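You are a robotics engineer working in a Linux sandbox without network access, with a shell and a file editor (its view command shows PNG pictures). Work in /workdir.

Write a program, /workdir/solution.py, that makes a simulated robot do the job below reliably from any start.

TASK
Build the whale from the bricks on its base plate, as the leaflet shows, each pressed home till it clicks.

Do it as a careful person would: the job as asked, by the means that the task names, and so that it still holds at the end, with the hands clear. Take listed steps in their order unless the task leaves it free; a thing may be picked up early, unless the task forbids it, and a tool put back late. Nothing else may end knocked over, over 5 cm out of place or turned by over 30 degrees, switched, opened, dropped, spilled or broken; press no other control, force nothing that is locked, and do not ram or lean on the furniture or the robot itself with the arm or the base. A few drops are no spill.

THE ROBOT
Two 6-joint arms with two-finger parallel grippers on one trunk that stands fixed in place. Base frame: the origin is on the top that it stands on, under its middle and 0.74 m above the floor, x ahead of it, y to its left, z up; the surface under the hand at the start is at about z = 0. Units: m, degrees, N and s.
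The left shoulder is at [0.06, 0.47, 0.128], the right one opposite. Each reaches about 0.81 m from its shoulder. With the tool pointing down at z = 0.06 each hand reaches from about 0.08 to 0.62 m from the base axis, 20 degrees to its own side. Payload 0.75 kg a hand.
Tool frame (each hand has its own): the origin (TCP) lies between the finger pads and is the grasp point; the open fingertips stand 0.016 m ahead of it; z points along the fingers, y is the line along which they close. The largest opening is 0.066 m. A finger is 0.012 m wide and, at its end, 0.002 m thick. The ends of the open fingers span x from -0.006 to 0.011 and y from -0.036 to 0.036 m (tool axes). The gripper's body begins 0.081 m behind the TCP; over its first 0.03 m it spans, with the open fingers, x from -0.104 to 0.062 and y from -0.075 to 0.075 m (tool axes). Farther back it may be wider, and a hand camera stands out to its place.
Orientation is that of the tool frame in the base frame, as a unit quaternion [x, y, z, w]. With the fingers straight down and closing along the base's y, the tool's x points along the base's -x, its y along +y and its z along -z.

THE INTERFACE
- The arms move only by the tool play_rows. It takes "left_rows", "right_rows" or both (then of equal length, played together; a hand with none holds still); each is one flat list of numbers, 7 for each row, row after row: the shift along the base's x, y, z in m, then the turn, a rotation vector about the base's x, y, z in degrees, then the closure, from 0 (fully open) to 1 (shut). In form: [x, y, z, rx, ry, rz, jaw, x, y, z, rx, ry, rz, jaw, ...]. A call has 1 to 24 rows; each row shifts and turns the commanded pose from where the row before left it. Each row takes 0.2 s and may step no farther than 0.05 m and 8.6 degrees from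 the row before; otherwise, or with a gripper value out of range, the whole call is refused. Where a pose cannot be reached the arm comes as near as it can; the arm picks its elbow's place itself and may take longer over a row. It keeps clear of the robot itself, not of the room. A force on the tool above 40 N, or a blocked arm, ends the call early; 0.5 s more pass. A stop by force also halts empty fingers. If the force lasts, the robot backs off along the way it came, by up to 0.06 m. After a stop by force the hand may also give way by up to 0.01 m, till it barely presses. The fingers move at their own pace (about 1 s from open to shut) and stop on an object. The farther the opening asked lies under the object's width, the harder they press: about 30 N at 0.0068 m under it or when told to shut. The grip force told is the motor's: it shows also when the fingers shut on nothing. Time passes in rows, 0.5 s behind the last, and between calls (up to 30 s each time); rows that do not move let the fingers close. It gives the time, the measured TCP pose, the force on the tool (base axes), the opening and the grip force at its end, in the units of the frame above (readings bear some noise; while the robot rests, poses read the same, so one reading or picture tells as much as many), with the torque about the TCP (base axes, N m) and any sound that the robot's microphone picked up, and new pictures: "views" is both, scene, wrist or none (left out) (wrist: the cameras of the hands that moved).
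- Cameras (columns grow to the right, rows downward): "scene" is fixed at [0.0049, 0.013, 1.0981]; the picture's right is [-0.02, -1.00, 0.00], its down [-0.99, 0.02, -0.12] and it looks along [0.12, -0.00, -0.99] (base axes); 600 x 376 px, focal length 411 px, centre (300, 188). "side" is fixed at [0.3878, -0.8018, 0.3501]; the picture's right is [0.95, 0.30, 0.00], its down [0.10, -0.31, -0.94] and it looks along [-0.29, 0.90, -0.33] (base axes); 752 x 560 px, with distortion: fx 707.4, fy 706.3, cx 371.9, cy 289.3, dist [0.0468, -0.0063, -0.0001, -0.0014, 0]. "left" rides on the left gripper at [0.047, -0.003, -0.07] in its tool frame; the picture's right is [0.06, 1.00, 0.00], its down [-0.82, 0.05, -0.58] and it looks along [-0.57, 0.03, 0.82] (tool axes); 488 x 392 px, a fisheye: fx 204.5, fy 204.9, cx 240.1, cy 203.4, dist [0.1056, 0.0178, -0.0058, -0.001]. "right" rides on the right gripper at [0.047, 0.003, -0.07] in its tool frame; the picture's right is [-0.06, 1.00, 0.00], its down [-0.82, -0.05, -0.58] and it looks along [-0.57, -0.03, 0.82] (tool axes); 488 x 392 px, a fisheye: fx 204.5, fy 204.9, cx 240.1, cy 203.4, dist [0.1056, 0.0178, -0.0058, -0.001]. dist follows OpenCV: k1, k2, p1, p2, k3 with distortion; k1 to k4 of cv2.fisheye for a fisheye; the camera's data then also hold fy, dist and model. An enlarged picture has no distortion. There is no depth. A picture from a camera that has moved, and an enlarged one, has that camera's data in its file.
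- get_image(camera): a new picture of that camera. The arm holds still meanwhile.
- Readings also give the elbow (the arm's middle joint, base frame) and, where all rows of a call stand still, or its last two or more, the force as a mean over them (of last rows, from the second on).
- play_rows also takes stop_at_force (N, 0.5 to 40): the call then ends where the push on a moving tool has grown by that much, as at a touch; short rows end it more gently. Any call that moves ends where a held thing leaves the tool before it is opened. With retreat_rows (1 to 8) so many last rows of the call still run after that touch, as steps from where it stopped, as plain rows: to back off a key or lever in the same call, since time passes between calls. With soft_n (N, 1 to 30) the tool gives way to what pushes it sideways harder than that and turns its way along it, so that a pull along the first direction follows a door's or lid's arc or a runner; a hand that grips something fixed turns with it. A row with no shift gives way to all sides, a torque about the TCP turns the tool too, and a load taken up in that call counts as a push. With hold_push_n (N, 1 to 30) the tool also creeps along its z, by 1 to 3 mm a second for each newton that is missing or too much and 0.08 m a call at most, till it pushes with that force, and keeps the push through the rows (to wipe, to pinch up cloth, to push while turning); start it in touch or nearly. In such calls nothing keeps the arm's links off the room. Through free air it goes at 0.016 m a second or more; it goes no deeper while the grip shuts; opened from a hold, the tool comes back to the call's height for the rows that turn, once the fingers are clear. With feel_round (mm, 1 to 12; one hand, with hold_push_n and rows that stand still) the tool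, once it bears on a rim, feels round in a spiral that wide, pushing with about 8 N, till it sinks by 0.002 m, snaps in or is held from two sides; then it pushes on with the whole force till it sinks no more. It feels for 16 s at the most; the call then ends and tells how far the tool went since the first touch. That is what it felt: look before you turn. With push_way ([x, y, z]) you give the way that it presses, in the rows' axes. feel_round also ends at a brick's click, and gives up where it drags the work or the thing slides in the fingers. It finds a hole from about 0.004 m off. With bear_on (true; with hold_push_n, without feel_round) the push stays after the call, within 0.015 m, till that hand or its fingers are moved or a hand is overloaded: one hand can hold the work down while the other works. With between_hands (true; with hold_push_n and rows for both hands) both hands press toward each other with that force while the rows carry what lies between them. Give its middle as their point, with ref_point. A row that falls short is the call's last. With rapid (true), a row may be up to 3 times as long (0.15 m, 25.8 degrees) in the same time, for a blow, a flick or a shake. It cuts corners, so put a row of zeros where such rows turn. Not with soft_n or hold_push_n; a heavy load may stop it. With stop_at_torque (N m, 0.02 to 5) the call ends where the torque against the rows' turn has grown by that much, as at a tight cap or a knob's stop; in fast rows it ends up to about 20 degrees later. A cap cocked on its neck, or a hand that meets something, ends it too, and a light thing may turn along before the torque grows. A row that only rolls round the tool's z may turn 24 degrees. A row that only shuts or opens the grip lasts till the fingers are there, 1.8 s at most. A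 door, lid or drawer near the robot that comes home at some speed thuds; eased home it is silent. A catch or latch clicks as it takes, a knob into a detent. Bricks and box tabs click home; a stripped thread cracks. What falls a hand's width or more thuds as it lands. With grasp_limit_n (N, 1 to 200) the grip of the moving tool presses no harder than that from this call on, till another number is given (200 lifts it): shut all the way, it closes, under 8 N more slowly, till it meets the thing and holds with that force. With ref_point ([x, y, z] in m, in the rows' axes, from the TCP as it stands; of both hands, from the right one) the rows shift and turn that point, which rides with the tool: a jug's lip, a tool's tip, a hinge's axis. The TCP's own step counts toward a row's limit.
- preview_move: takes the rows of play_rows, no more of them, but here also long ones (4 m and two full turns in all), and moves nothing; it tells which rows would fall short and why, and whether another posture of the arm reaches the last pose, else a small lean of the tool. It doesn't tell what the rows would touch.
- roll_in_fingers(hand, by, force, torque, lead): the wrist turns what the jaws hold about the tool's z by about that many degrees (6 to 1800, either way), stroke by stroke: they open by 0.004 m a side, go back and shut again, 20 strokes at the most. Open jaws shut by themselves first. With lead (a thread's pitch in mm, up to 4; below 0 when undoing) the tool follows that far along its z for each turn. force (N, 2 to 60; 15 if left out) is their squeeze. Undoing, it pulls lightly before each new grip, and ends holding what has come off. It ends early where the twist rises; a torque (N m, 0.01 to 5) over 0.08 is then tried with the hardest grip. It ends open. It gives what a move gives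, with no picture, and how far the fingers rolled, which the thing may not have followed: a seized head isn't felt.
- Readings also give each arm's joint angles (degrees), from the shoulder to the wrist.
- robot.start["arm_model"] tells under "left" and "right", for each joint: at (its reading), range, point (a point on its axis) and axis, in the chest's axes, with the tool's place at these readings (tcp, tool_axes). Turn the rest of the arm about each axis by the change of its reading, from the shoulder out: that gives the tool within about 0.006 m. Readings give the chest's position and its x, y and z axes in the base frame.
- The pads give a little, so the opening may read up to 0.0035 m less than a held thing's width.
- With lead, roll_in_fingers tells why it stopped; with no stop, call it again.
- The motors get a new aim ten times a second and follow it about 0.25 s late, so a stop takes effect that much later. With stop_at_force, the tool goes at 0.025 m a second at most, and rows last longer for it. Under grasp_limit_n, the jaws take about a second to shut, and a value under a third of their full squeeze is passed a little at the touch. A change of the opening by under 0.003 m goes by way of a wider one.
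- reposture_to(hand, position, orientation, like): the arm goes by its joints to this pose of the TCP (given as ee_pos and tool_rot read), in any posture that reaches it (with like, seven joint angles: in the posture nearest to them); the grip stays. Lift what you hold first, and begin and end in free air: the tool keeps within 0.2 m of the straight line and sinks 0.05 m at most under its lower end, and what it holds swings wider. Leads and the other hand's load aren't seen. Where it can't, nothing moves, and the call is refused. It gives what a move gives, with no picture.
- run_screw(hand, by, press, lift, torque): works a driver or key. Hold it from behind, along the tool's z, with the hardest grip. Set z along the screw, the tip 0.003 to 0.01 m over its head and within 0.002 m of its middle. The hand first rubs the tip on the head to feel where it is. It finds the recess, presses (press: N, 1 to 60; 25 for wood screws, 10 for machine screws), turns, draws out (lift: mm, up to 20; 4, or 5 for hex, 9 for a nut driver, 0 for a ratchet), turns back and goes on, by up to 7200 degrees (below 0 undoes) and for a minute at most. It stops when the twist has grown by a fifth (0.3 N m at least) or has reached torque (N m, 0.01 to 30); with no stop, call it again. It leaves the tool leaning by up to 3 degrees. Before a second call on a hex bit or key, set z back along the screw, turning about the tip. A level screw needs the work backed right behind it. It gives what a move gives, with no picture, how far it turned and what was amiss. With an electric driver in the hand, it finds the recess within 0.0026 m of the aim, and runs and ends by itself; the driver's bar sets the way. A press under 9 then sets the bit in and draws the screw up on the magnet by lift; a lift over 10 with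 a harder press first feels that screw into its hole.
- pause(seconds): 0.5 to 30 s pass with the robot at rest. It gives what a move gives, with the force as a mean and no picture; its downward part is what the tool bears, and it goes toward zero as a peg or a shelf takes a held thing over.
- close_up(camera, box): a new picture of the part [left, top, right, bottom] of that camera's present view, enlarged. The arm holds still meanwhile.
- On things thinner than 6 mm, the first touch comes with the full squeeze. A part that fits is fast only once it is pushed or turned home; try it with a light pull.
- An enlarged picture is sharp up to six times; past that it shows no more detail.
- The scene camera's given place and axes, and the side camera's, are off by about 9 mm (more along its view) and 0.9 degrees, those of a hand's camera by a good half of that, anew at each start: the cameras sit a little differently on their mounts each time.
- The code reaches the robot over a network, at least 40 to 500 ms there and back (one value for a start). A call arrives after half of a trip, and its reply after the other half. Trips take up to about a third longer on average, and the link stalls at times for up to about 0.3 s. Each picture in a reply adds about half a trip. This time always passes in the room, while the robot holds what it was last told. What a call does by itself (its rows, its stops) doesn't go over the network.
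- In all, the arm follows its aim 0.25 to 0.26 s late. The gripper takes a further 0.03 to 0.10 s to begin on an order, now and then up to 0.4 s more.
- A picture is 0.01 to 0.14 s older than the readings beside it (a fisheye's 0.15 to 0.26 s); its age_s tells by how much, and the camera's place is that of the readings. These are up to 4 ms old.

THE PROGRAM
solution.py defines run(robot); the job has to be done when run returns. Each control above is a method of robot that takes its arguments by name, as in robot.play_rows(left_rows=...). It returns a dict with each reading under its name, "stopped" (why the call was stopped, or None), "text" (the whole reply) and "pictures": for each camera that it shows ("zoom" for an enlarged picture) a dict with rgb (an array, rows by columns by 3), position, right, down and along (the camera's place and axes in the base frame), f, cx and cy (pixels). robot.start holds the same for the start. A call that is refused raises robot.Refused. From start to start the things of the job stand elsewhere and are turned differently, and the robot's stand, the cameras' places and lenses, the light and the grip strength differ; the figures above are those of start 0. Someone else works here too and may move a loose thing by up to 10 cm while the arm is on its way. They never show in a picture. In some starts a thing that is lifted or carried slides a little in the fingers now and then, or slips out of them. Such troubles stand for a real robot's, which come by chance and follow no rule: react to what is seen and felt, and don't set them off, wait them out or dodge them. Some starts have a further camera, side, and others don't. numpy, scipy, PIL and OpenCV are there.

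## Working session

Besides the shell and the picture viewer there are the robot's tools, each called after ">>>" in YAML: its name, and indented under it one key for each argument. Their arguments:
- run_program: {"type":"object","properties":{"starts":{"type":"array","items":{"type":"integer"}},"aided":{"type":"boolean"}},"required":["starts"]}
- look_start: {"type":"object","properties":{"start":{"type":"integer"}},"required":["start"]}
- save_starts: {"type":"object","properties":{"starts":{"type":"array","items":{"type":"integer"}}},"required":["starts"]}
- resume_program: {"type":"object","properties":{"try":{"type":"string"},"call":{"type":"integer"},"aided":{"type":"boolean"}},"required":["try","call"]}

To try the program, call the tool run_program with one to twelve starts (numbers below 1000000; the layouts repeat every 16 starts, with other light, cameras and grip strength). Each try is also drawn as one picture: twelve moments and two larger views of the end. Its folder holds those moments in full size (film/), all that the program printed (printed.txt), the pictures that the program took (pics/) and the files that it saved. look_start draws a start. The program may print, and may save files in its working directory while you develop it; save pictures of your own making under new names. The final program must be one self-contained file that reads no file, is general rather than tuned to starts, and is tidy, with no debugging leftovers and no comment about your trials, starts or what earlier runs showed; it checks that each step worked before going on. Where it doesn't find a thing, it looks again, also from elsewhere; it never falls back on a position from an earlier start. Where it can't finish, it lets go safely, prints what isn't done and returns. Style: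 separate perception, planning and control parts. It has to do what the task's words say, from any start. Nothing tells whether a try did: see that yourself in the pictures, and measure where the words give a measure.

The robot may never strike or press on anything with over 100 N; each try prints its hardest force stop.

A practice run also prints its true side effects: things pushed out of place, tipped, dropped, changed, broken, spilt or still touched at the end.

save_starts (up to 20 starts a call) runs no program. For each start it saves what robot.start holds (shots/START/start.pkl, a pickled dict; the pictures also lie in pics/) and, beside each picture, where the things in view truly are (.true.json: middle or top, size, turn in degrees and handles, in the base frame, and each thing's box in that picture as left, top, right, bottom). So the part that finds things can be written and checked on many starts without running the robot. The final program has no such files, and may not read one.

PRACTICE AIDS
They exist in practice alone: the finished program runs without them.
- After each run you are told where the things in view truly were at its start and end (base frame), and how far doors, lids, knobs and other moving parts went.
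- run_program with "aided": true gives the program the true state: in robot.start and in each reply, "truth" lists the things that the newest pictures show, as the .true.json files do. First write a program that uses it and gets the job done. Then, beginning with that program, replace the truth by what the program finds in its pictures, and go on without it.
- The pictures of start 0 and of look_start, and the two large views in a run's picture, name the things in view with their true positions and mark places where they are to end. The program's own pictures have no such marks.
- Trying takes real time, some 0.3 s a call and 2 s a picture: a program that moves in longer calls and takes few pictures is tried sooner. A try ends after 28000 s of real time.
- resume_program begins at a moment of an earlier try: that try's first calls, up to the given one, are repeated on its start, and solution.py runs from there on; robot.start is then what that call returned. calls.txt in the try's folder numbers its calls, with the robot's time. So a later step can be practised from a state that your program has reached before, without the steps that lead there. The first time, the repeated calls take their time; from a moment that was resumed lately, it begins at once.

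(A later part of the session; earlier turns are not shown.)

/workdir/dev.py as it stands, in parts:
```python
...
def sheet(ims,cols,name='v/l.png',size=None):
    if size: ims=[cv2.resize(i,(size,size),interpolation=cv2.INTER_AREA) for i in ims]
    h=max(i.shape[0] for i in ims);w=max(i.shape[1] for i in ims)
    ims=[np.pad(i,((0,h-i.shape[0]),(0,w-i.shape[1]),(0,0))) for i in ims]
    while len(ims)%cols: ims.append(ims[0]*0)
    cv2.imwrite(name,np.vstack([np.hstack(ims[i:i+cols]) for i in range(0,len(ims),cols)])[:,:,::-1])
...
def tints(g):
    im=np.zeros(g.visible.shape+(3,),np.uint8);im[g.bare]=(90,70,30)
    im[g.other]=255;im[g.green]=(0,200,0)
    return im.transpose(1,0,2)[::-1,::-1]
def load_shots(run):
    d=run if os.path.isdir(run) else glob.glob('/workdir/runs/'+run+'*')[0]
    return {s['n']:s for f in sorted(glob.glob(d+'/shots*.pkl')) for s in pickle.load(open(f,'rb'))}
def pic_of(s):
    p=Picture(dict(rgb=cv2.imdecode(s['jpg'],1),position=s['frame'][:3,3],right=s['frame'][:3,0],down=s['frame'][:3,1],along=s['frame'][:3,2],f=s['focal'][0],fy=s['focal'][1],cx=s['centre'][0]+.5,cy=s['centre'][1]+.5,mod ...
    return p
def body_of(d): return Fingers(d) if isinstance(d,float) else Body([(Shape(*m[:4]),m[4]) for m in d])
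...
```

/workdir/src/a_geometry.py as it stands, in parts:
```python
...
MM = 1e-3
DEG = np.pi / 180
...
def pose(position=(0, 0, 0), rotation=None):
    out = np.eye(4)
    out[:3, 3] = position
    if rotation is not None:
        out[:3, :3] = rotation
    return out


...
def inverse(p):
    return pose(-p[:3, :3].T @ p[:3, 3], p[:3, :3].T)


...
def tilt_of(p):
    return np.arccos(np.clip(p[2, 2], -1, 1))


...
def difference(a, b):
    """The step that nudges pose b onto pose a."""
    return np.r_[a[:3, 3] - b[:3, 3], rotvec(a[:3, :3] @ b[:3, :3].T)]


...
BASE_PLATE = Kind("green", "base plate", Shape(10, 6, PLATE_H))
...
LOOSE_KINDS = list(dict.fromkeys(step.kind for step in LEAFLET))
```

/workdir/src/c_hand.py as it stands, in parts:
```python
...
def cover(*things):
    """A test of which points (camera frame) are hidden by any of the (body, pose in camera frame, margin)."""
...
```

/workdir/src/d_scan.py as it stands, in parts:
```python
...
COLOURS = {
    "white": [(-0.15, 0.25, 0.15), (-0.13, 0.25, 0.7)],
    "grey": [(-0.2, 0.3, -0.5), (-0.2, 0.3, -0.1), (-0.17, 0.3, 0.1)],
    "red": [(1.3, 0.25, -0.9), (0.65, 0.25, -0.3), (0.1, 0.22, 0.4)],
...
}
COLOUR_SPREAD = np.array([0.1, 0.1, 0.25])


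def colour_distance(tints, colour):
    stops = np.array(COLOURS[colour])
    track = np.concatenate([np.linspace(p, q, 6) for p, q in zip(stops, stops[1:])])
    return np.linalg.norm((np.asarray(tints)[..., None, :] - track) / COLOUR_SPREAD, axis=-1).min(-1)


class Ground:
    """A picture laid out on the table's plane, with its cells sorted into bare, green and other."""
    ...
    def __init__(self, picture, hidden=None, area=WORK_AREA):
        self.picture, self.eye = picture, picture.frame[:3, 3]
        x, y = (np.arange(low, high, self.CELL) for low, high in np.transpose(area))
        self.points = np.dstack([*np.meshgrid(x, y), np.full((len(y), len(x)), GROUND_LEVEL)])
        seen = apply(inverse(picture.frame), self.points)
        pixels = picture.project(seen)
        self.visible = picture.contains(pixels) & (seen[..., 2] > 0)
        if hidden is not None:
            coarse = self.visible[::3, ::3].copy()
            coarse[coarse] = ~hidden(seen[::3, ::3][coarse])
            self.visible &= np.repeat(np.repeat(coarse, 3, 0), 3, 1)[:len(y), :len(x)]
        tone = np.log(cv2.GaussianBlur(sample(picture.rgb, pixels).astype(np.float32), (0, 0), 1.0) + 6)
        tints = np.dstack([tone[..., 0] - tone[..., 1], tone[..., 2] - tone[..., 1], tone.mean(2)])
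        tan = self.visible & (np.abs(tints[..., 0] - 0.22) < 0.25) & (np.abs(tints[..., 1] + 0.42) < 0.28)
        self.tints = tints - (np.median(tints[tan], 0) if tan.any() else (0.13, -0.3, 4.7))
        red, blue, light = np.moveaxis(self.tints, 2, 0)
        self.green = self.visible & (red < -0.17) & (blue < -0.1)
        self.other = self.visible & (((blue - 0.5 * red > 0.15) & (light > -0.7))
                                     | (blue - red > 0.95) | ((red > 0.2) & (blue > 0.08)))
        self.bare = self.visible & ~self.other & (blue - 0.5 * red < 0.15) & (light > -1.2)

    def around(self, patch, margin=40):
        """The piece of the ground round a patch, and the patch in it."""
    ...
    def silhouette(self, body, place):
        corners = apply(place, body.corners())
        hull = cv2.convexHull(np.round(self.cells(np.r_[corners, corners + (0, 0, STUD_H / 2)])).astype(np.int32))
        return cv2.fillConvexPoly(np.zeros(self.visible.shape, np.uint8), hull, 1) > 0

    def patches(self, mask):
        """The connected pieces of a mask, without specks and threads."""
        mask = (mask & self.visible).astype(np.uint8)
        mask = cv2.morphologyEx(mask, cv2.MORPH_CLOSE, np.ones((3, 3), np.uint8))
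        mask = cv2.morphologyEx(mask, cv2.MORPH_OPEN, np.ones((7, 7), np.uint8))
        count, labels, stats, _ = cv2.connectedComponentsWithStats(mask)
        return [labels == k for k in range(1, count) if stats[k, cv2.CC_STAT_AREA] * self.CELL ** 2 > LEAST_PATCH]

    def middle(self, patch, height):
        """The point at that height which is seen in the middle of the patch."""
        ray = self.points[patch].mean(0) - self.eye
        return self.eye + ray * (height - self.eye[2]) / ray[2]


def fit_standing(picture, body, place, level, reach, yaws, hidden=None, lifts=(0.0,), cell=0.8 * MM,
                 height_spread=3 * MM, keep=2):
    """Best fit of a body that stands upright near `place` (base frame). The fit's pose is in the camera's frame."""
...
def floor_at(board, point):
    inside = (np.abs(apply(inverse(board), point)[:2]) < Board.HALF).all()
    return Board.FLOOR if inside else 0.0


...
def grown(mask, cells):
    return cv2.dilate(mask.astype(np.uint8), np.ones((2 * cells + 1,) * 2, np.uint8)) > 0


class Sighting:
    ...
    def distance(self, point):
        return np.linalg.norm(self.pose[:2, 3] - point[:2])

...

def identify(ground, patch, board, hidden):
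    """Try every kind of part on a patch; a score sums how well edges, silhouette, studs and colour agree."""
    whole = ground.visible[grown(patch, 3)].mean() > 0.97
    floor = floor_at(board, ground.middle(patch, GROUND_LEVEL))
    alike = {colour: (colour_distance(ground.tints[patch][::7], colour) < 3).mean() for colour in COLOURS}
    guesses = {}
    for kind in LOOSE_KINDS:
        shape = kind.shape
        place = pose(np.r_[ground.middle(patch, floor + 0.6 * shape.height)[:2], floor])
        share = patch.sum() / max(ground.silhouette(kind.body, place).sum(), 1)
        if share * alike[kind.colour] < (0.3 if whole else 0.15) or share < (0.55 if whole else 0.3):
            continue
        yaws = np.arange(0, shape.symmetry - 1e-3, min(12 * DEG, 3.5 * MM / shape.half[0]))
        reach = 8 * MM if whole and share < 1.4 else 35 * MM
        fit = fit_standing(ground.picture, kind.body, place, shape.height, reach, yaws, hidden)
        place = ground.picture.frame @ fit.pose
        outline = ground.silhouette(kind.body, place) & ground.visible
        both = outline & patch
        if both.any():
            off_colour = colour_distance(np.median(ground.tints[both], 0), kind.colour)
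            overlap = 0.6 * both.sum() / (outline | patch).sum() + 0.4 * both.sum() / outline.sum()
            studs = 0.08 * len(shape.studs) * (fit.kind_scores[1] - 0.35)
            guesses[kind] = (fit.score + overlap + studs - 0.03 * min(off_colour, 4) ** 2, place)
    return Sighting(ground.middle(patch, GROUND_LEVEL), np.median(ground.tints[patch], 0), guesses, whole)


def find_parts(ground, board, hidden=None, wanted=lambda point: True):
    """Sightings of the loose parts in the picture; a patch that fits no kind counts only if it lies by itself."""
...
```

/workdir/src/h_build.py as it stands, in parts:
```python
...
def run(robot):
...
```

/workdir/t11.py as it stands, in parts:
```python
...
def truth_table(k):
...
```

```bash
cd /workdir && tail -8 runs/019_start32/log.txt | cut -c1-250; echo; tail -6 runs/019_start39/log.txt | cut -c1-250; ls runs/019_start32 runs/019_start32/film | head -40; cat dev.py vs.py
```

```text
   50 travel left (228 97 100.0 y-40 t0.0)
   60   follow left n13 miss (-1.7 1.7 -1.1 | -1.3 1.2 -0.5) F [-0.2  2.4 -1.1]
   60   #3 base
   60 calib 0.64 (246 86 7.9 y71 t0.2) [ 0.    0.31  0.13 -3.39  1.61  0.71]
   60 shift [2.24 1.48] 1
   60 scan [~white round plate 1.34 (124 -7 2.4 y41 t0.3)]
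   60 travel left (-28 598 66.4 y-90 t0.0)
   72   follow left n60 miss (-208.2 102.7 -19.8 | 0.1 -2.0 145.7) F [3.5 0.1 1.7]

  130   #16 raw
  130 travel right (224 -327 66.4 y73 t0.0)
  134   follow right n17 miss (0.6 1.5 -5.4 | -0.5 -1.2 0.3) F [-0.4 -0.7  0.7]
  134   #17 raw
  134 travel right (-31 -628 66.4 y-135 t0.0)
  141   follow right n42 miss (-207.6 -118.2 -2.8 | 0.8 0.6 -118.4) F [ 3.1 -0.1  1.3]
runs/019_start32:
calls.txt
film
film.png
log.txt
moves.pkl
pics
printed.txt
shots000.pkl
solution.py

runs/019_start32/film:
00_0s.png
01_6s.png
02_6s.png
03_6s.png
04_44s.png
05_44s.png
06_50s.png
07_50s.png
08_60s.png
09_68s.png
10_68s.png
11_73s.png
import glob,pickle,time,os
import numpy as np
np.set_printoptions(linewidth=220,suppress=True,precision=2)
for f in sorted(glob.glob('/workdir/src/[a-z]_*.py')): exec(compile(open(f).read(),f,'exec'),globals())
def shape_of(n):
    if 'base' in n: return Shape(10,6,PLATE_H)
    h=PLATE_H if 'plate' in n else BRICK_H
    if 'round' in n: return Shape(2,2,h,'round')
    if 'slop' in n: return Shape(2,2,h,'slope')
    return Shape(6 if 'six' in n else 4 if 'four' in n else 3 if 'three' in n else 2,2,h)
def draw(pic,items,s=1,gamma=0.7):
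    im=cv2.resize(((pic.rgb/255.)**gamma*255).astype(np.uint8),None,fx=s,fy=s,interpolation=cv2.INTER_CUBIC)
    for body,T,hid in items:
        P,_,k=visible_edges(pic,body,T,hid,1.2*MM)
        for p in (pic.project(apply(T,P))+.5)*s-.5: cv2.circle(im,tuple(np.round(p*16).astype(int)),8,(255,0,255),-1,cv2.LINE_AA,4)
    return im
def sheet(ims,cols,name='v/l.png',size=None):
    if size: ims=[cv2.resize(i,(size,size),interpolation=cv2.INTER_AREA) for i in ims]
    h=max(i.shape[0] for i in ims);w=max(i.shape[1] for i in ims)
    ims=[np.pad(i,((0,h-i.shape[0]),(0,w-i.shape[1]),(0,0))) for i in ims]
    while len(ims)%cols: ims.append(ims[0]*0)
    cv2.imwrite(name,np.vstack([np.hstack(ims[i:i+cols]) for i in range(0,len(ims),cols)])[:,:,::-1])
def last(n=1): return sorted(glob.glob('/workdir/runs/*'),key=os.path.getmtime)[-n]
def mosaic(L):
    d=dict(L['scene']);z=4
    im=cv2.resize(d['rgb'],None,fx=z,fy=z,interpolation=cv2.INTER_CUBIC)
    for b,t in L['tiles']: im[b[1]*z:b[3]*z,b[0]*z:b[2]*z]=t['rgb']
    d.update(rgb=im,f=d['f']*z,cx=d['cx']*z,cy=d['cy']*z)
    return Picture(d)
def mosaic(L):
    d=dict(L['scene']);z=4
    im=cv2.resize(d['rgb'],None,fx=z,fy=z,interpolation=cv2.INTER_CUBIC)
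    for b,t in L['tiles']:
        part=im[b[1]*z:b[3]*z,b[0]*z:b[2]*z]
        part[:]=np.clip(t['rgb']*(part.mean((0,1))/t['rgb'].mean((0,1))),0,255)
    d.update(rgb=im,f=d['f']*z,cx=d['cx']*z,cy=d['cy']*z)
    return Picture(d)
def kind_of(n):
    s=shape_of(n)
    for k in LOOSE_KINDS+[BASE_PLATE]:
        if (k.shape.columns,k.shape.height,k.shape.form)==(s.columns,s.height,s.form) and (k.name.split()[0]==n.split()[0] or 'base' in n): return k
def tints(g):
    im=np.zeros(g.visible.shape+(3,),np.uint8);im[g.bare]=(90,70,30)
    im[g.other]=255;im[g.green]=(0,200,0)
    return im.transpose(1,0,2)[::-1,::-1]
def load_shots(run):
    d=run if os.path.isdir(run) else glob.glob('/workdir/runs/'+run+'*')[0]
    return {s['n']:s for f in sorted(glob.glob(d+'/shots*.pkl')) for s in pickle.load(open(f,'rb'))}
def pic_of(s):
    p=Picture(dict(rgb=cv2.imdecode(s['jpg'],1),position=s['frame'][:3,3],right=s['frame'][:3,0],down=s['frame'][:3,1],along=s['frame'][:3,2],f=s['focal'][0],fy=s['focal'][1],cx=s['centre'][0]+.5,cy=s['centre'][1]+.5,model=s['model'],dist=s['dist']))
    return p
def body_of(d): return Fingers(d) if isinstance(d,float) else Body([(Shape(*m[:4]),m[4]) for m in d])
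def render(s,size=None,overlay=True):
    p=pic_of(s);im=draw(p,[(body_of(b),T,None) for _,b,T,_ in s['items']] if overlay else [])
    if size: im=cv2.resize(im,(size,size*im.shape[0]//im.shape[1]),interpolation=cv2.INTER_AREA)
    cv2.putText(im,'%d %s '%(s['n'],s['tag'])+' '.join('%.2f'%i[3] for i in s['items']),(3,14),0,.45,(255,255,0),1)
    return im
from dev import *
import sys
# usage: vs.py size cols run:n,n,n run:n ...   (n negative -> no overlay)
size,cols=int(sys.argv[1]),int(sys.argv[2]);ims=[]
for a in sys.argv[3:]:
    r,ns=a.split(':');S=load_shots(r)
    ims+=[render(S[abs(int(n))],size,n[0]!='-') for n in ns.split(',')]
sheet(ims,cols)
```

```bash
cd /workdir && cat t11.py | head -30; cat > t15.py <<'EOF'
from dev import *
import sys,json
exec(open('t11.py').read().split('\nfor ')[0].split('from dev import *')[1]) if False else None
def truth(k):
    f=glob.glob('/workdir/shots/%d/pics/*scene*.true.json'%(k%16))[0]
    return json.load(open(f))
print(json.dumps(truth(0))[:900])
EOF
python3 t15.py; grep -h "scene board" runs/019_start3[23]/log.txt | cut -c1-900
```

```text
from dev import *
import json
def truth_table(k):
    T=[]
    files=[pickle.load(open(f,'rb')) for f in glob.glob(f'runs/017_start{k+16}/log.pkl')]
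    things=[t for L in files for t in L['truth']+L['start']['truth']]
    for f in glob.glob(f'shots/{k}/pics/*.true.json'): things+=json.load(open(f))['things']
    for t in things:
        if all(np.hypot(*(np.array(t['centre'][:2])-u['centre'][:2]))>.01 or t['name']!=u['name'] for u in T): T.append(t)
    S=pickle.load(open(f'shots/{k}/start.pkl','rb'))
    tb=Table()
    b=[t for t in T if 'board' in t['name']]
    tb.board=flat_pose(*b[0]['centre'][:2],0,b[0]['yaw']*DEG) if b else upright(find_board(Picture(S['pictures']['scene']))[0],0)
    for t in T:
        if 'base' in t['name']: tb.base=flat_pose(*t['centre'][:2],.008,t['yaw']*DEG)
        elif any(w in t['name'] for w in ('brick','plate')): tb.note(kind_of(t['name']),flat_pose(*t['centre'][:2],t['foot_top_z'][0],t['yaw']*DEG))
    return tb,[Reach(Chain(S,s)) for s in ('left','right')]
if __name__=='__main__':
  for k in range(16):
    tb,R=truth_table(k);t0=time.time();opts=[]
    for _ in range(2):
        tb.base=tb.base@flat_pose(0,0,0,np.pi);P=Planner(tb,R);opts.append((sum(min(P.best_seater(s)[0],20) for s in LEAFLET),tb.base))
    tb.base=min(opts,key=lambda o:o[0])[1];o='%2d n%d %.1f:'%(k,len(tb.loose),min(o[0] for o in opts))
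    sh=Planner(tb,R).better_place_for_base(LEAFLET,.03)
    if sh is not None: o+=str(sh*1e3);tb.base=pose(sh)@tb.base
    o+='%.1f'%max(Planner(tb,R).best_seater(s)[0] for s in LEAFLET)
    for s in LEAFLET:
        P=Planner(tb,R);c=[p for p in tb.loose if p.kind is s.kind]
        if not c: o+=' none';tb.built.append(s);continue
        p=c[0];pl=P.fetching(s,p,R,1.3,.002)
{"time_s": 0.0, "things": [{"name": "light green base plate", "centre": [0.243, 0.08, 0.013], "size": [0.16, 0.096, 0.011], "yaw": -110.0, "tilt": 0, "foot_top_z": [0.008, 0.019], "box": [241, 128, 308, 180]}, {"name": "white two-by-four brick", "centre": [0.048, 0.12, 0.012], "size": [0.064, 0.032, 0.023], "yaw": -106.0, "tilt": 0, "foot_top_z": [0.0, 0.023], "box": [246, 218, 273, 236]}, {"name": "white two-by-three brick", "centre": [0.362, 0.142, 0.02], "size": [0.048, 0.032, 0.023], "yaw": 29.0, "tilt": 0, "foot_top_z": [0.008, 0.031], "box": [242, 99, 261, 122]}, {"name": "grey two-by-six building plate", "centre": [0.086, -0.153, 0.005], "size": [0.096, 0.032, 0.011], "yaw": -95.0, "tilt": 0, "foot_top_z": [0.0, 0.011], "box": [344, 203, 381, 218]}, {"name": "red two-by-two building plate", "centre": [0.339, -0.309, 0.013], "size": [0.032, 0.032, 0.011], "yaw": -118.0, "tilt": 0, 
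    6 scene board 0.59 (277 2 0.0 y-90 t0.0) base 0.71 (244 78 8.0 y70 t0.0) [? 0.00 (-30 551 15.0 y0 t0.0), blue sloped brick 1.46 (222 455 -4.7 y-91 t2.2), blue sloped brick 1.43 (367 285 4.5 y-88 t2.3), grey 2x4 plate 1.76 (214 279 0.9 y89 t2.2), blue 2x4 plate 1.73 (-9 242 -9.4 y83 t2.8), light blue round brick 1.70 (61 188 -5.2 y-1 t0.9), white 2x3 brick 1.63 (355 133 4.0 y29 t1.4), grey 2x4 plate 1.91 (48 114 0.3 y75 t1.2), white round plate 1.62 (117 -19 -3.6 y41 t2.3), blue 2x4 brick 1.81 (361 -59 -2.5 y172 t2.3), grey 2x6 plate 1.91 (89 -156 -19.2 y86 t2.5), blue 2x2 brick 1.56 (185 -266 2.7 y34 t0.8), red 2x2 plate 1.39 (337 -309 1.9 y63 t2.0)]
    6 scene board 0.76 (328 -89 0.0 y-90 t0.0) base 0.52 (306 -92 8.0 y-91 t0.0) [light blue round brick 1.83 (140 337 -1.1 y12 t1.3), grey 2x4 plate 1.95 (367 259 2.4 y175 t0.8), grey 2x4 plate 1.82 (98 160 3.0 y64 t1.4), blue 2x4 plate 1.66 (424 123 5.8 y110 t1.5), white 2x3 brick 1.52 (372 25 6.6 y176 t7.9), blue sloped brick 1.47 (312 21 5.4 y176 t1.0), blue 2x2 brick 1.36 (172 -36 -2.3 y-9 t0.9), blue 2x4 plate 1.90 (412 -187 8.1 y161 t1.0), blue sloped brick 1.48 (220 -192 3.4 y103 t1.2), red 2x2 plate 1.48 (343 -236 3.0 y23 t3.1), white round plate 1.70 (113 -275 -1.4 y45 t1.6), grey 2x6 plate 1.34 (234 -328 -3.8 y96 t1.3)]
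```

```bash
cd /workdir && cat > t15.py <<'EOF'
from dev import *
import sys,json
def truths():
    if os.path.exists('v/truths.pkl'): return pickle.load(open('v/truths.pkl','rb'))
    import t11
    out={}
    for k in range(16):
        tb,_=t11.truth_table(k)
        out[k]=[(p.kind.name,p.pose) for p in tb.loose]
    pickle.dump(out,open('v/truths.pkl','wb'));return out
TR=truths();KIND={k.name:k for k in LOOSE_KINDS}
def cases(run='019',tag='raw'):
    for d in sorted(glob.glob('runs/%s_start*'%run)):
        k=int(d.split('start')[1]);S=load_shots(d)
        for n,s in S.items():
            if s['tag']==tag: yield k,n,s
def setup(s):
    p=pic_of(s);e=s['extra'];covers=[(body_of(b),T,m) for b,T,m in e['covers']]
    hid=cover(*covers,(BASE_PLATE.body,inverse(p.frame)@e['base'],4*MM))
    m=e['middle'];g=Ground(p,hid,[m[:2]-.19,m[:2]+.19])
    return p,hid,g,m,e
if __name__=='__main__':
    ims=[]
    C=list(cases());print(len(C),[len(v) for v in TR.values()])
    for k,n,s in C:
        m=s['extra']['middle'];t=min(TR[k%16],key=lambda t:np.linalg.norm(t[1][:2,3]-m[:2]))
        if t[0].split()[0] in ('white','grey'):
            im=cv2.resize(pic_of(s).rgb,(230,230),interpolation=cv2.INTER_AREA);cv2.putText(im,'%d:%d %s'%(k,n,t[0]),(2,12),0,.4,(255,255,0),1);ims.append(im)
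    print(len(ims),pic_of(s).rgb.shape);sheet(ims[:30],6)
EOF
python3 t15.py
```

```text
125 [12, 12, 12, 12, 12, 12, 12, 12, 12, 12, 12, 12, 12, 12, 12, 12]
54 (488, 488, 3)
```

View /workdir/v/l.png

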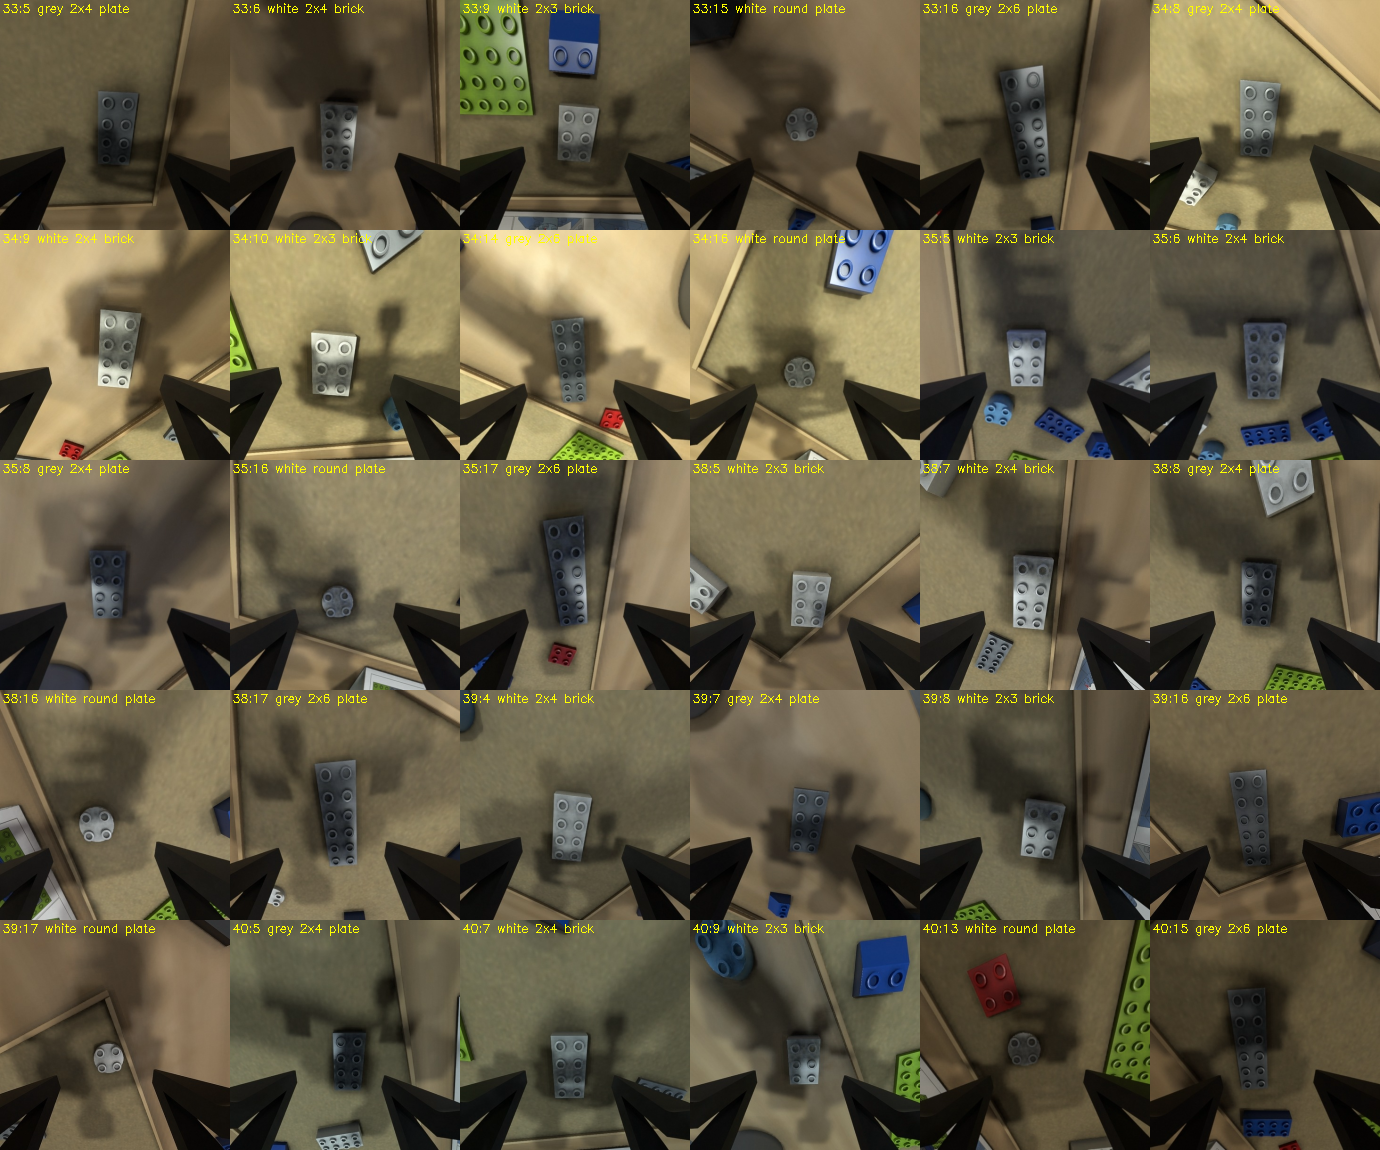

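```bash
cd /workdir && cat > t16.py <<'EOF'
from t15 import *
ims=[];rows=[]
for k,n,s in cases():
    p,hid,g,m,e=setup(s)
    t=min(TR[k%16],key=lambda t:np.linalg.norm(t[1][:2,3]-m[:2]));kind=KIND[t[0]]
    if np.linalg.norm(t[1][:2,3]-m[:2])>.07: print(k,n,'far',m);continue
    f=fit_standing(p,kind.body,t[1],kind.shape.height,25*MM,np.arange(-6,7,3)*DEG,hid,(-5*MM,0,5*MM))
    P=p.frame@f.pose;d=difference(P,t[1])
    sil=g.silhouette(kind.body,P)&g.visible;inner=~grown(~sil,2);ring=grown(sil,10)&~grown(sil,4)&g.visible
    c=g.tints[...,1]-.5*g.tints[...,0]
    rows.append((k,n,t[0],f.score,f.kind_scores,d,np.percentile(c[inner],[5,50]),np.percentile(c[ring],[50,95]),np.percentile(g.tints[inner][:,2],[5,50,95]),np.median(g.tints[ring][:,2]),np.median(g.tints[inner],0),P))
pickle.dump(rows,open('v/rows.pkl','wb'))
for name in KIND:
    R=[r for r in rows if r[2]==name]
    print(name,len(R),'score',np.array([r[3] for r in R]))
    print('   dz',np.array([r[5][2]*1e3 for r in R]).round(1),'xy',np.array([np.hypot(*r[5][:2])*1e3 for r in R]).round(0))
    if name.split()[0] in('white','grey'):
        print('   c5',np.array([r[6][0] for r in R]),'ring95',np.array([r[7][1] for r in R]))
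        print('   light-ring',np.array([r[8][1]-r[9] for r in R]),'l5',np.array([r[8][0] for r in R]))
EOF
OMP_NUM_THREADS=1 python3 t16.py
```

```text
40 4 far [0.29 0.65 0.07]
46 19 far [ 0.24 -0.63  0.06]
white 2x4 brick 11 score [0.6  0.7  0.6  0.49 0.75 0.7  0.66 0.69 0.72 0.77 0.72]
   dz [ 0.5 -0.1 -0.6 -0.3  0.5  0.4  0.5  0.4  0.4  0.  -0.1] xy [ 3. 11.  3.  2.  7.  3.  5.  7.  3. 12.  4.]
   c5 [0.29 0.29 0.32 0.3  0.29 0.29 0.29 0.29 0.29 0.29 0.29] ring95 [0.13 0.08 0.11 0.09 0.04 0.03 0.05 0.07 0.02 0.13 0.1 ]
   light-ring [-0.27  0.19 -0.06  0.6   0.46  0.16 -0.26  0.73 -0.05  0.6   0.25] l5 [-0.69 -0.61 -0.4  -0.31 -0.23 -0.49 -0.77 -0.52 -0.45 -0.11 -0.28]
white 2x3 brick 11 score [0.65 0.71 0.45 0.78 0.44 0.65 0.66 0.71 0.65 0.67 0.66]
   dz [ 0.5  1.1  0.8 -0.9  1.4  0.3  0.   0.5  0.5 -0.1  0.2] xy [ 5. 12.  3.  7. 17.  8.  8.  2.  4.  3.  3.]
   c5 [0.29 0.28 0.3  0.32 0.3  0.31 0.25 0.31 0.31 0.3  0.31] ring95 [0.02 0.01 0.16 0.04 0.04 0.08 0.08 0.08 0.99 0.19 0.18]
   light-ring [ 0.65  0.32  0.9   0.47  0.6   0.17 -0.09  0.11  0.03  0.17  0.23] l5 [-0.25 -0.5  -0.2  -0.16 -0.49 -0.61 -0.55 -0.46 -0.61 -0.4  -0.47]
grey 2x6 plate 10 score [0.67 0.63 0.68 0.68 0.72 0.67 0.63 0.64 0.71 0.66]
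   dz [-0.5 -0.   0.9 -0.4 -0.2  1.1 -0.3 -1.  -0.4 -1.5] xy [ 8.  7.  7.  2.  3.  5. 14.  3.  6. 12.]
   c5 [0.37 0.36 0.35 0.36 0.39 0.4  0.37 0.37 0.37 0.34] ring95 [0.02 0.05 0.16 0.03 0.06 0.02 0.02 0.09 0.07 0.06]
   light-ring [-0.17 -0.35 -0.3  -0.51 -0.02 -0.3  -0.59 -0.19 -0.36 -0.5 ] l5 [-1.02 -1.03 -1.14 -0.98 -0.93 -1.05 -1.15 -0.85 -0.8  -1.09]
blue 2x4 plate 9 score [0.62 0.67 0.67 0.63 0.66 0.71 0.64 0.68 0.58]
   dz [ 0.9  3.2 -0.2 -0.1 -0.2 -1.2  0.   0.1 -0.4] xy [ 1.  8.  3.  4. 16. 15.  4. 10.  4.]
red 2x2 plate 10 score [0.62 0.58 0.6  0.54 0.6  0.69 0.6  0.68 0.65 0.67]
   dz [-0.8 -0.1  0.3 -0.3  0.2 -1.4 -0.5  0.4 -0.9 -1. ] xy [ 4.  7.  6. 14.  5. 11.  8.  5.  5. 11.]
blue 2x4 brick 11 score [0.53 0.62 0.61 0.65 0.65 0.63 0.66 0.65 0.64 0.56 0.54]
   dz [-1.9 -0.1  0.2 -0.4 -0.7  0.5 -0.4 -0.5 -0.5 -0.7 -1.1] xy [ 3.  5.  5.  3.  4.  2. 16.  2.  6.  3. 10.]
blue sloped brick 17 score [0.58 0.48 0.64 0.6  0.57 0.69 0.79 0.73 0.62 0.7  0.57 0.6  0.67 0.72 0.61 0.65 0.65]
   dz [-0.1 -0.9  3.3  1.9 -1.7 -1.8 -0.3 -0.7 -1.   0.1 -0.3  1.  -0.8 -0.7 -1.7 -0.4 -1.4] xy [ 4.  9.  8. 12.  3.  5.  5. 10.  9. 11.  8. 10.  3.  5.  8.  6. 12.]
blue 2x2 brick 11 score [0.64 0.7  0.62 0.69 0.72 0.59 0.7  0.75 0.67 0.64 0.73]
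   dz [-0.9 -3.  -1.2 -0.7 -0.7  0.  -1.4 -0.6 -0.5 -0.5 -2.7] xy [ 8.  6.  3.  9.  3.  4. 12.  2.  3.  8. 11.]
grey 2x4 plate 11 score [0.7  0.73 0.62 0.63 0.69 0.59 0.64 0.61 0.56 0.6  0.73]
   dz [ 1.3  0.2  0.6 -1.   1.3  0.6 -0.3 -1.2 -0.  -0.5 -0.7] xy [ 3. 10.  4.  1.  9.  7.  9. 13.  7.  1.  5.]
   c5 [0.4  0.37 0.35 0.37 0.39 0.38 0.36 0.34 0.36 0.34 0.35] ring95 [0.04 0.02 0.16 0.07 0.07 0.01 0.02 0.01 0.06 0.17 0.19]
   light-ring [-0.42  0.05 -0.06 -0.56 -0.04 -0.73 -0.82 -0.53  0.05 -0.31  0.15] l5 [-1.07 -1.04 -1.   -1.04 -1.04 -1.22 -1.35 -1.09 -1.11 -0.95 -0.88]
light blue round brick 11 score [0.59 0.61 0.65 0.59 0.66 0.61 0.59 0.61 0.65 0.7  0.68]
   dz [ 0.8  1.2  0.   0.2 -0.2  0.  -0.  -1.   0.  -0.9  0.1] xy [ 3. 16.  3.  5. 11.  7. 13.  8.  3.  9.  3.]
white round plate 11 score [0.62 0.63 0.62 0.65 0.64 0.64 0.62 0.68 0.66 0.67 0.62]
   dz [-0.2 -0.7  1.  -0.4  0.4  1.   0.6 -0.3  0.3  0.2 -0. ] xy [4. 5. 9. 5. 3. 4. 9. 2. 3. 8. 9.]
   c5 [0.32 0.26 0.35 0.31 0.29 0.28 0.27 0.27 0.27 0.3  0.32] ring95 [0.08 0.01 0.13 0.05 0.04 0.01 0.04 0.02 0.05 0.09 0.23]
   light-ring [-0.01 -0.09  0.09  0.55  0.49 -0.07  0.4   0.09  0.05  0.09  0.57] l5 [-0.47 -0.65 -0.49 -0.25 -0.06 -0.55 -0.51 -0.5  -0.54 -0.36 -0.34]
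```

```bash
cd /workdir && python3 - <<'EOF'
import re
s=open('src/d_scan.py').read()
s=s.replace('''        self.other = self.visible & (((blue - 0.5 * red > 0.15) & (light > -0.7))
                                     | (blue - red > 0.95) | ((red > 0.2) & (blue > 0.08)))
        self.bare = self.visible & ~self.other & (blue - 0.5 * red < 0.15) & (light > -1.2)
''','''        neutral = blue - 0.5 * red > (0.2 if self.close else 0.15)
        self.other = self.visible & ((neutral & (light > (-1.7 if self.close else -0.7)))
                                     | (blue - red > 0.95) | ((red > 0.2) & (blue > 0.08)))
        self.bare = self.visible & ~self.other & ~neutral & (light > (-1.7 if self.close else -1.2))
''')
s=s.replace('''        self.picture, self.eye = picture, picture.frame[:3, 3]
''','''        self.picture, self.eye = picture, picture.frame[:3, 3]
        self.close = self.eye[2] < 0.6
''')
s=s.replace('''    "white": [(-0.15, 0.25, 0.15), (-0.13, 0.25, 0.7)],
    "grey": [(-0.2, 0.3, -0.5), (-0.2, 0.3, -0.1), (-0.17, 0.3, 0.1)],''','''    "white": [(-0.15, 0.25, -0.35), (-0.13, 0.25, 0.7)],
    "grey": [(-0.2, 0.32, -1.0), (-0.2, 0.3, -0.1), (-0.17, 0.3, 0.1)],''')
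open('src/d_scan.py','w').write(s)
EOF
cat > t17.py <<'EOF'
from t15 import *
rows=pickle.load(open('v/rows.pkl','rb'))
for name in KIND:
    R=[r for r in rows if r[2]==name];print(name,KIND[name].colour,' '.join('(%.1f %.1f %.1f)%.0f'%(*r[10],colour_distance(r[10],KIND[name].colour)) for r in R))
EOF
python3 t17.py
```

```text
white 2x4 brick white (-0.2 0.2 -0.3)0 (-0.1 0.2 -0.3)0 (-0.1 0.3 -0.1)1 (-0.1 0.3 0.3)0 (-0.1 0.2 0.4)0 (-0.1 0.3 -0.1)0 (-0.2 0.3 -0.5)1 (-0.1 0.3 0.1)0 (-0.1 0.3 -0.2)0 (-0.1 0.3 0.4)0 (-0.1 0.3 0.2)1
white 2x3 brick white (-0.1 0.3 0.4)0 (-0.1 0.3 -0.1)1 (-0.1 0.3 0.4)0 (-0.2 0.3 0.3)0 (-0.1 0.3 0.1)0 (-0.2 0.3 -0.3)0 (-0.1 0.3 -0.3)1 (-0.2 0.3 -0.1)0 (-0.1 0.3 -0.3)0 (-0.2 0.3 -0.1)0 (-0.1 0.3 -0.1)1
grey 2x6 plate grey (-0.2 0.3 -0.4)1 (-0.2 0.3 -0.7)0 (-0.2 0.4 -0.8)1 (-0.2 0.3 -0.6)0 (-0.2 0.3 -0.3)0 (-0.2 0.3 -0.5)0 (-0.2 0.3 -0.7)0 (-0.2 0.3 -0.3)0 (-0.2 0.3 -0.5)1 (-0.2 0.4 -0.8)1
blue 2x4 plate blue (-0.5 1.0 -1.2)3 (-0.7 1.0 -1.1)2 (-0.7 1.1 -1.2)2 (-0.3 0.8 -0.7)2 (-0.3 0.8 -1.0)3 (-0.9 1.0 -0.8)0 (-0.3 0.8 -0.4)1 (-0.5 1.0 -1.1)3 (-0.3 0.7 -0.6)2
red 2x2 plate red (1.2 0.2 -1.4)2 (0.8 0.3 -0.7)1 (0.9 0.3 -1.4)3 (0.7 0.2 -1.1)3 (0.4 0.3 -0.3)1 (1.1 0.2 -0.9)1 (0.2 0.3 0.1)1 (1.0 0.2 -1.3)3 (1.1 0.3 -1.1)1 (1.2 0.3 -1.5)2
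blue 2x4 brick blue (-0.6 1.0 -0.8)1 (-0.4 0.8 -0.8)2 (-0.3 0.7 -0.4)1 (-0.4 0.8 -0.6)2 (-0.6 1.0 -1.2)3 (-0.4 0.9 -0.9)2 (-0.5 0.9 -0.9)2 (-0.5 0.8 -0.9)2 (-0.5 0.9 -1.0)2 (-0.7 1.0 -1.2)2 (-0.5 1.0 -1.2)3
blue sloped brick blue (-0.7 1.0 -0.9)1 (-0.5 0.9 -1.1)3 (-0.8 1.0 -0.5)1 (-0.4 0.8 -1.1)3 (-0.8 1.1 -1.0)1 (-0.7 1.0 -0.9)1 (-0.5 0.9 -0.9)2 (-0.6 0.9 -0.9)1 (-0.7 1.1 -1.2)2 (-0.5 0.9 -1.4)4 (-0.5 0.9 -1.0)2 (-0.6 0.9 -0.7)1 (-0.8 1.0 -0.7)1 (-0.6 0.9 -1.1)2 (-0.6 1.0 -1.1)2 (-0.5 0.9 -0.8)2 (-0.5 0.9 -0.7)1
blue 2x2 brick blue (-0.7 1.1 -1.5)3 (-0.7 1.0 -1.5)3 (-0.3 0.7 -0.5)1 (-0.7 1.0 -1.1)2 (-0.5 1.0 -1.4)4 (-0.6 1.1 -1.5)4 (-0.4 0.9 -1.2)3 (-0.7 1.0 -1.5)3 (-0.6 1.0 -0.8)1 (-0.3 0.7 -0.8)3 (-0.8 1.1 -1.4)3
grey 2x4 plate grey (-0.2 0.3 -0.5)0 (-0.1 0.3 -0.2)1 (-0.2 0.3 -0.5)0 (-0.2 0.3 -0.7)1 (-0.2 0.3 -0.6)0 (-0.2 0.3 -0.9)0 (-0.2 0.3 -1.0)0 (-0.1 0.3 -0.7)1 (-0.2 0.3 -0.4)0 (-0.2 0.3 -0.4)0 (-0.1 0.3 -0.1)1
light blue round brick light blue (-0.4 0.4 0.1)1 (-0.4 0.5 0.1)1 (-0.4 0.5 -0.2)2 (-0.5 0.5 -0.5)2 (-0.5 0.6 -0.5)2 (-0.4 0.5 -0.4)2 (-0.5 0.5 -0.7)3 (-0.5 0.5 -0.6)2 (-0.5 0.5 -0.5)2 (-0.5 0.5 -0.1)1 (-0.2 0.4 0.3)1
white round plate white (-0.2 0.3 -0.3)0 (-0.1 0.2 -0.4)1 (-0.1 0.3 -0.2)1 (-0.1 0.3 0.2)0 (-0.1 0.3 0.2)0 (-0.1 0.3 -0.3)0 (-0.2 0.2 -0.1)0 (-0.1 0.2 -0.3)0 (-0.1 0.3 -0.3)0 (-0.1 0.3 -0.2)1 (-0.1 0.3 0.1)1
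```

```bash
cd /workdir && python3 - <<'EOF'
s=open('src/d_scan.py').read()
s=s.replace('''    "white": [(-0.15, 0.25, -0.35), (-0.13, 0.25, 0.7)],
    "grey": [(-0.2, 0.32, -1.0), (-0.2, 0.3, -0.1), (-0.17, 0.3, 0.1)],''','''    "white": [(-0.15, 0.25, 0.15), (-0.13, 0.25, 0.7)],
    "grey": [(-0.2, 0.3, -0.5), (-0.2, 0.3, -0.1), (-0.17, 0.3, 0.1)],''')
s=s.replace('''COLOUR_SPREAD = np.array([0.1, 0.1, 0.25])
''','''COLOUR_SPREAD, SHADOW_SPREAD = np.array([0.1, 0.1, 0.25]), 0.65
''')
s=s.replace('''    return np.linalg.norm((np.asarray(tints)[..., None, :] - track) / COLOUR_SPREAD, axis=-1).min(-1)
''','''    off = np.asarray(tints)[..., None, :] - track
    off[..., 2] *= np.where(off[..., 2] < 0, COLOUR_SPREAD[2] / SHADOW_SPREAD, 1)
    return np.linalg.norm(off / COLOUR_SPREAD, axis=-1).min(-1)
''')
s=s.replace('''            guesses[kind] = (fit.score + overlap + studs - 0.03 * min(off_colour, 4) ** 2, place)
''','''            off_height = (place[2, 3] - floor_at(board, place[:3, 3])) / (2 * MM + 0.02 * np.linalg.norm(fit.pose[:3, 3]))
            doubts = 0.03 * min(off_colour, 4) ** 2 + 0.08 * min(abs(off_height), 3) ** 2
            guesses[kind] = (fit.score + overlap + studs - doubts, place)
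            FEATURES[kind.name] = (fit.score, overlap, studs, off_colour, off_height, tilt_of(place) / DEG)  #DBG
''')
s=s.replace('''def identify(''','''FEATURES = {}  #DBG
def identify(''')
open('src/d_scan.py','w').write(s)
EOF
cat > t18.py <<'EOF'
from t15 import *
from multiprocessing import Pool
def one(c):
    k,n,s=c;p,hid,g,m,e=setup(s);t0=time.time();o=[]
    S=find_parts(g,e['board'],hid,lambda q:np.linalg.norm((q-m)[:2])<.13);dt=time.time()-t0
    T=TR[k%16];c=min(T,key=lambda t:np.linalg.norm(t[1][:2,3]-m[:2]));got=False
    for x in S:
        t=min(T,key=lambda t:x.distance(t[1][:3,3]));d=x.distance(t[1][:3,3])
        ok=x.known and x.kind.name==t[0] and d<.02
        sc=sorted(x.guesses.items(),key=lambda i:-i[1][0]);margin=sc[0][1][0]-sc[1][1][0] if len(sc)>1 else 9
        o.append((k,n,t[0],t is c,ok,x.whole,x.known,d,x.distance(m),x.score,margin,str(x),x.guesses.get(KIND[t[0]],(0,))[0]))
        got|=t is c
    if not got: o.append((k,n,c[0],True,False,True,False,9,0,0,0,'MISSED',0))
    return o,dt
if __name__=='__main__':
    with Pool(2) as P: R=P.map(one,list(cases()))
    print('time',np.mean([r[1] for r in R]));O=[x for r in R for x in r[0]]
    for name,f in (('central',lambda x:x[3]),('other whole',lambda x:not x[3] and x[5]),('partial',lambda x:not x[3] and not x[5])):
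        X=[x for x in O if f(x)];print(name,len(X),'ok',sum(x[4] for x in X),'unknown',sum(not x[6] for x in X),'score pct',np.percentile([x[9] for x in X if x[4]],[0,5,50]),'margin',np.percentile([x[10] for x in X if x[4]],[0,5,20]))
        for x in [x for x in X if not x[4] or (x[3] and (x[10]<.15 or not x[5]))][:14]: print('  %d:%d %s d%.0f r%.0f'%(x[0],x[1],x[2],x[7]*1e3,x[8]*1e3),x[11],'margin %.2f true %.2f'%(x[10],x[12]))
EOF
OMP_NUM_THREADS=1 python3 t18.py
```

```text
time 3.8251107540130613
central 131 ok 122 unknown 8 score pct [1.33 1.49 1.74] margin [0.08 0.12 0.19]
  33:5 grey 2x4 plate d3 r3 grey 2x4 plate 2.00 (378 251 9.2 y-4 t0.7) margin 0.09 true 2.00
  33:18 blue 2x2 brick d8 r3 blue 2x2 brick 1.66 (173 -41 -0.9 y85 t0.8) margin 0.12 true 1.66
  34:8 grey 2x4 plate d10 r2 grey 2x4 plate 1.95 (260 150 8.2 y25 t1.0) margin 0.11 true 1.95
  35:5 white 2x3 brick d3 r9 white 2x3 brick 1.34 (218 249 8.8 y102 t4.5) margin 0.08 true 1.34
  35:6 white 2x4 brick d3 r4 white 2x4 brick 1.73 (330 245 7.4 y55 t0.1) margin 0.11 true 1.73
  35:8 grey 2x4 plate d4 r7 grey 2x4 plate 1.74 (-1 172 0.5 y122 t0.6) margin 0.14 true 1.74
  38:7 white 2x4 brick d9 r12 white 2x3 brick 1.61 (394 248 7.5 y84 t0.4) margin 0.23 true 1.39
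  38:8 grey 2x4 plate d1 r5 grey 2x4 plate 1.80 (339 157 7.0 y60 t0.3) margin 0.13 true 1.80
  38:11 red 2x2 plate d91 r99 ~blue sloped brick 0.56 (31 -23 0.1 y153 t0.7) margin 0.05 true 0.41
  38:18 blue 2x4 brick d88 r91 ~white round plate 0.52 (100 -384 -0.0 y73 t0.5) margin 0.22 true -0.12
  39:7 grey 2x4 plate d9 r9 grey 2x4 plate 1.97 (18 156 1.3 y36 t0.6) margin 0.12 true 1.97
  40:4 blue 2x4 plate d9000 r0 MISSED margin 0.00 true 0.00
  40:5 grey 2x4 plate d7 r11 grey 2x4 plate 1.73 (402 235 8.6 y71 t0.5) margin 0.15 true 1.73
  41:4 white 2x4 brick d99 r90 ~white 2x3 brick 0.78 (147 447 -2.7 y90 t2.5) margin 0.01 true 0.77
other whole 31 ok 30 unknown 1 score pct [1.25 1.27 1.5 ] margin [0.11 0.13 0.3 ]
  41:14 red 2x2 plate d14 r129 ? 0.00 (435 -117 15.0 y0 t0.0) margin 9.00 true 0.00
partial 66 ok 43 unknown 5 score pct [1.2  1.26 1.7 ] margin [0.01 0.06 0.12]
  34:7 white 2x3 brick d33 r109 ~blue sloped brick 1.14 (350 90 6.5 y-104 t1.5) margin 0.18 true 0.80
  34:16 blue 2x2 brick d16 r102 ~blue 2x4 brick 1.72 (309 -327 6.4 y34 t1.9) margin 0.07 true 1.65
  35:4 white 2x4 brick d12 r101 ~white 2x3 brick 1.67 (343 249 6.4 y55 t1.3) margin 0.31 true 0.00
  35:5 white 2x4 brick d3 r105 ~blue 2x2 brick 1.50 (331 250 9.0 y55 t0.5) margin 0.11 true 0.00
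  35:6 blue 2x2 brick d19 r105 ~blue 2x4 brick 1.59 (361 145 4.5 y6 t1.1) margin 0.02 true 1.57
  35:7 white 2x3 brick d7 r72 ~white 2x4 brick 1.90 (213 258 7.9 y102 t0.2) margin 0.10 true 1.80
  35:9 white 2x4 brick d7 r89 ~white 2x3 brick 1.66 (326 242 8.9 y55 t0.9) margin 0.35 true 0.00
  38:5 white 2x4 brick d13 r100 ~white 2x3 brick 1.87 (395 251 5.4 y84 t1.3) margin 0.13 true 1.74
  38:8 white 2x4 brick d8 r88 ~white 2x3 brick 1.89 (392 231 7.8 y84 t0.6) margin 0.33 true 0.00
  38:9 blue 2x4 plate d15 r134 ~blue sloped brick 0.94 (179 66 2.1 y-1 t2.4) margin 0.36 true 0.00
  38:9 red 2x2 plate d8 r85 ~? 0.00 (105 18 15.0 y0 t0.0) margin 9.00 true 0.00
  41:16 blue 2x4 brick d31 r101 ~blue 2x2 brick 1.71 (340 -112 7.0 y68 t0.7) margin 0.18 true 0.00
  43:6 grey 2x4 plate d20 r76 ~red 2x2 plate 1.56 (303 357 6.8 y78 t0.1) margin 0.11 true 0.00
  43:10 white 2x4 brick d10 r82 ~white 2x3 brick 1.80 (218 171 8.6 y95 t0.7) margin 0.29 true 1.07
```

```bash
cd /workdir && cat > t19.py <<'EOF'
from t15 import *
import cProfile,pstats,dev
C={(k,n):s for k,n,s in cases()}
def go(keys,show_=True):
    for key in keys:
        p,hid,g,m,e=setup(C[key])
        for patch in g.patches(g.other):
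            piece,pa=g.around(patch)
            if np.linalg.norm((piece.middle(pa,.015)-m)[:2])<.03:
                FEATURES.clear();x=identify(piece,pa,e['board'],hid)
                if show_:
                    print(key,x)
                    for kk,v in sorted(x.guesses.items(),key=lambda i:-i[1][0])[:4]: print('    %-22s %.2f'%(kk.name,v[0]),np.array(FEATURES[kk.name]))
go([(38,7),(35,5),(33,5),(33,18)])
cProfile.run('go([(38,7),(35,5),(33,5),(33,18)],False)','v/prof');pstats.Stats('v/prof').sort_stats('cumtime').print_stats(16)
EOF
OMP_NUM_THREADS=1 python3 t19.py | grep -v "^$" | cut -c1-150
```

```text
(38, 7) white 2x3 brick 1.61 (394 248 7.5 y84 t0.4)
    white 2x3 brick        1.61 [ 0.59  0.85  0.18  0.26 -0.11  0.36]
    white 2x4 brick        1.39 [ 0.49  0.91 -0.01  0.26 -0.07  4.52]
    blue 2x4 brick         1.19 [ 0.49  0.91 -0.01  2.6  -0.07  4.52]
    blue 2x2 brick         1.11 [0.53 0.69 0.12 2.77 0.05 0.27]
(35, 5) white 2x3 brick 1.34 (218 249 8.8 y102 t4.5)
    white 2x3 brick        1.34 [ 0.45  0.92 -0.03  0.27  0.15  4.54]
    white 2x4 brick        1.26 [0.41 0.74 0.11 0.28 0.14 0.56]
    blue 2x2 brick         1.09 [0.51 0.77 0.08 2.96 0.19 0.17]
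    blue 2x4 brick         1.03 [0.41 0.74 0.11 2.77 0.14 0.56]
(33, 5) grey 2x4 plate 2.00 (378 251 9.2 y-4 t0.7)
    grey 2x4 plate         2.00 [0.7  0.95 0.36 0.41 0.26 0.7 ]
    blue 2x4 plate         1.91 [0.7  0.95 0.36 1.79 0.26 0.7 ]
    white 2x4 brick        1.46 [ 0.65  0.95  0.34  1.29 -2.33  1.62]
    blue 2x4 brick         1.41 [ 0.65  0.95  0.34  1.79 -2.33  1.62]
(33, 18) blue 2x2 brick 1.66 (173 -41 -0.9 y85 t0.8)
    blue 2x2 brick         1.66 [ 0.64  0.94  0.15  1.51 -0.18  0.77]
    blue sloped brick      1.54 [ 0.59  0.93  0.09  1.53 -0.14  1.28]
    white round plate      0.50 [ 0.47  0.85  0.17 10.05  2.53  1.08]
    blue 2x4 plate         0.38 [0.27 0.54 0.03 1.53 2.21 1.29]
Mon Dec 21 21:02:34 2026    v/prof
         1033556 function calls (1031263 primitive calls) in 14.417 seconds
   Ordered by: cumulative time
   List reduced from 250 to 16 due to restriction <16>
   ncalls  tottime  percall  cumtime  percall filename:lineno(function)
        1    0.000    0.000   14.417   14.417 {built-in method builtins.exec}
        1    0.004    0.004   14.417   14.417 <string>:1(<module>)
        1    0.003    0.003   14.413   14.413 /workdir/t19.py:4(go)
        4    0.020    0.005   14.069    3.517 /workdir/src/d_scan.py:214(identify)
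       37    0.004    0.000   13.942    0.377 /workdir/src/d_scan.py:107(fit_standing)
       37    0.358    0.010    9.365    0.253 /workdir/src/b_fit.py:140(search_edges)
9092/6799    0.009    0.000    4.570    0.001 {built-in method builtins.max}
      111    0.002    0.000    4.564    0.041 /workdir/src/d_scan.py:113(<genexpr>)
       74    0.699    0.009    4.562    0.062 /workdir/src/b_fit.py:89(fit_edges)
     1100    0.175    0.000    4.161    0.004 /workdir/src/a_geometry.py:206(edges)
      804    3.675    0.005    3.675    0.005 {matchTemplate}
     1437    0.107    0.000    2.792    0.002 /workdir/src/a_geometry.py:199(hides)
     1437    1.184    0.001    2.529    0.002 /workdir/src/a_geometry.py:151(hides)
     1100    0.706    0.001    2.378    0.002 /workdir/src/a_geometry.py:120(edges)
      296    0.035    0.000    2.126    0.007 /workdir/src/b_fit.py:63(visible_edges)
      337    0.044    0.000    1.798    0.005 /workdir/src/c_hand.py:40(hidden)
```

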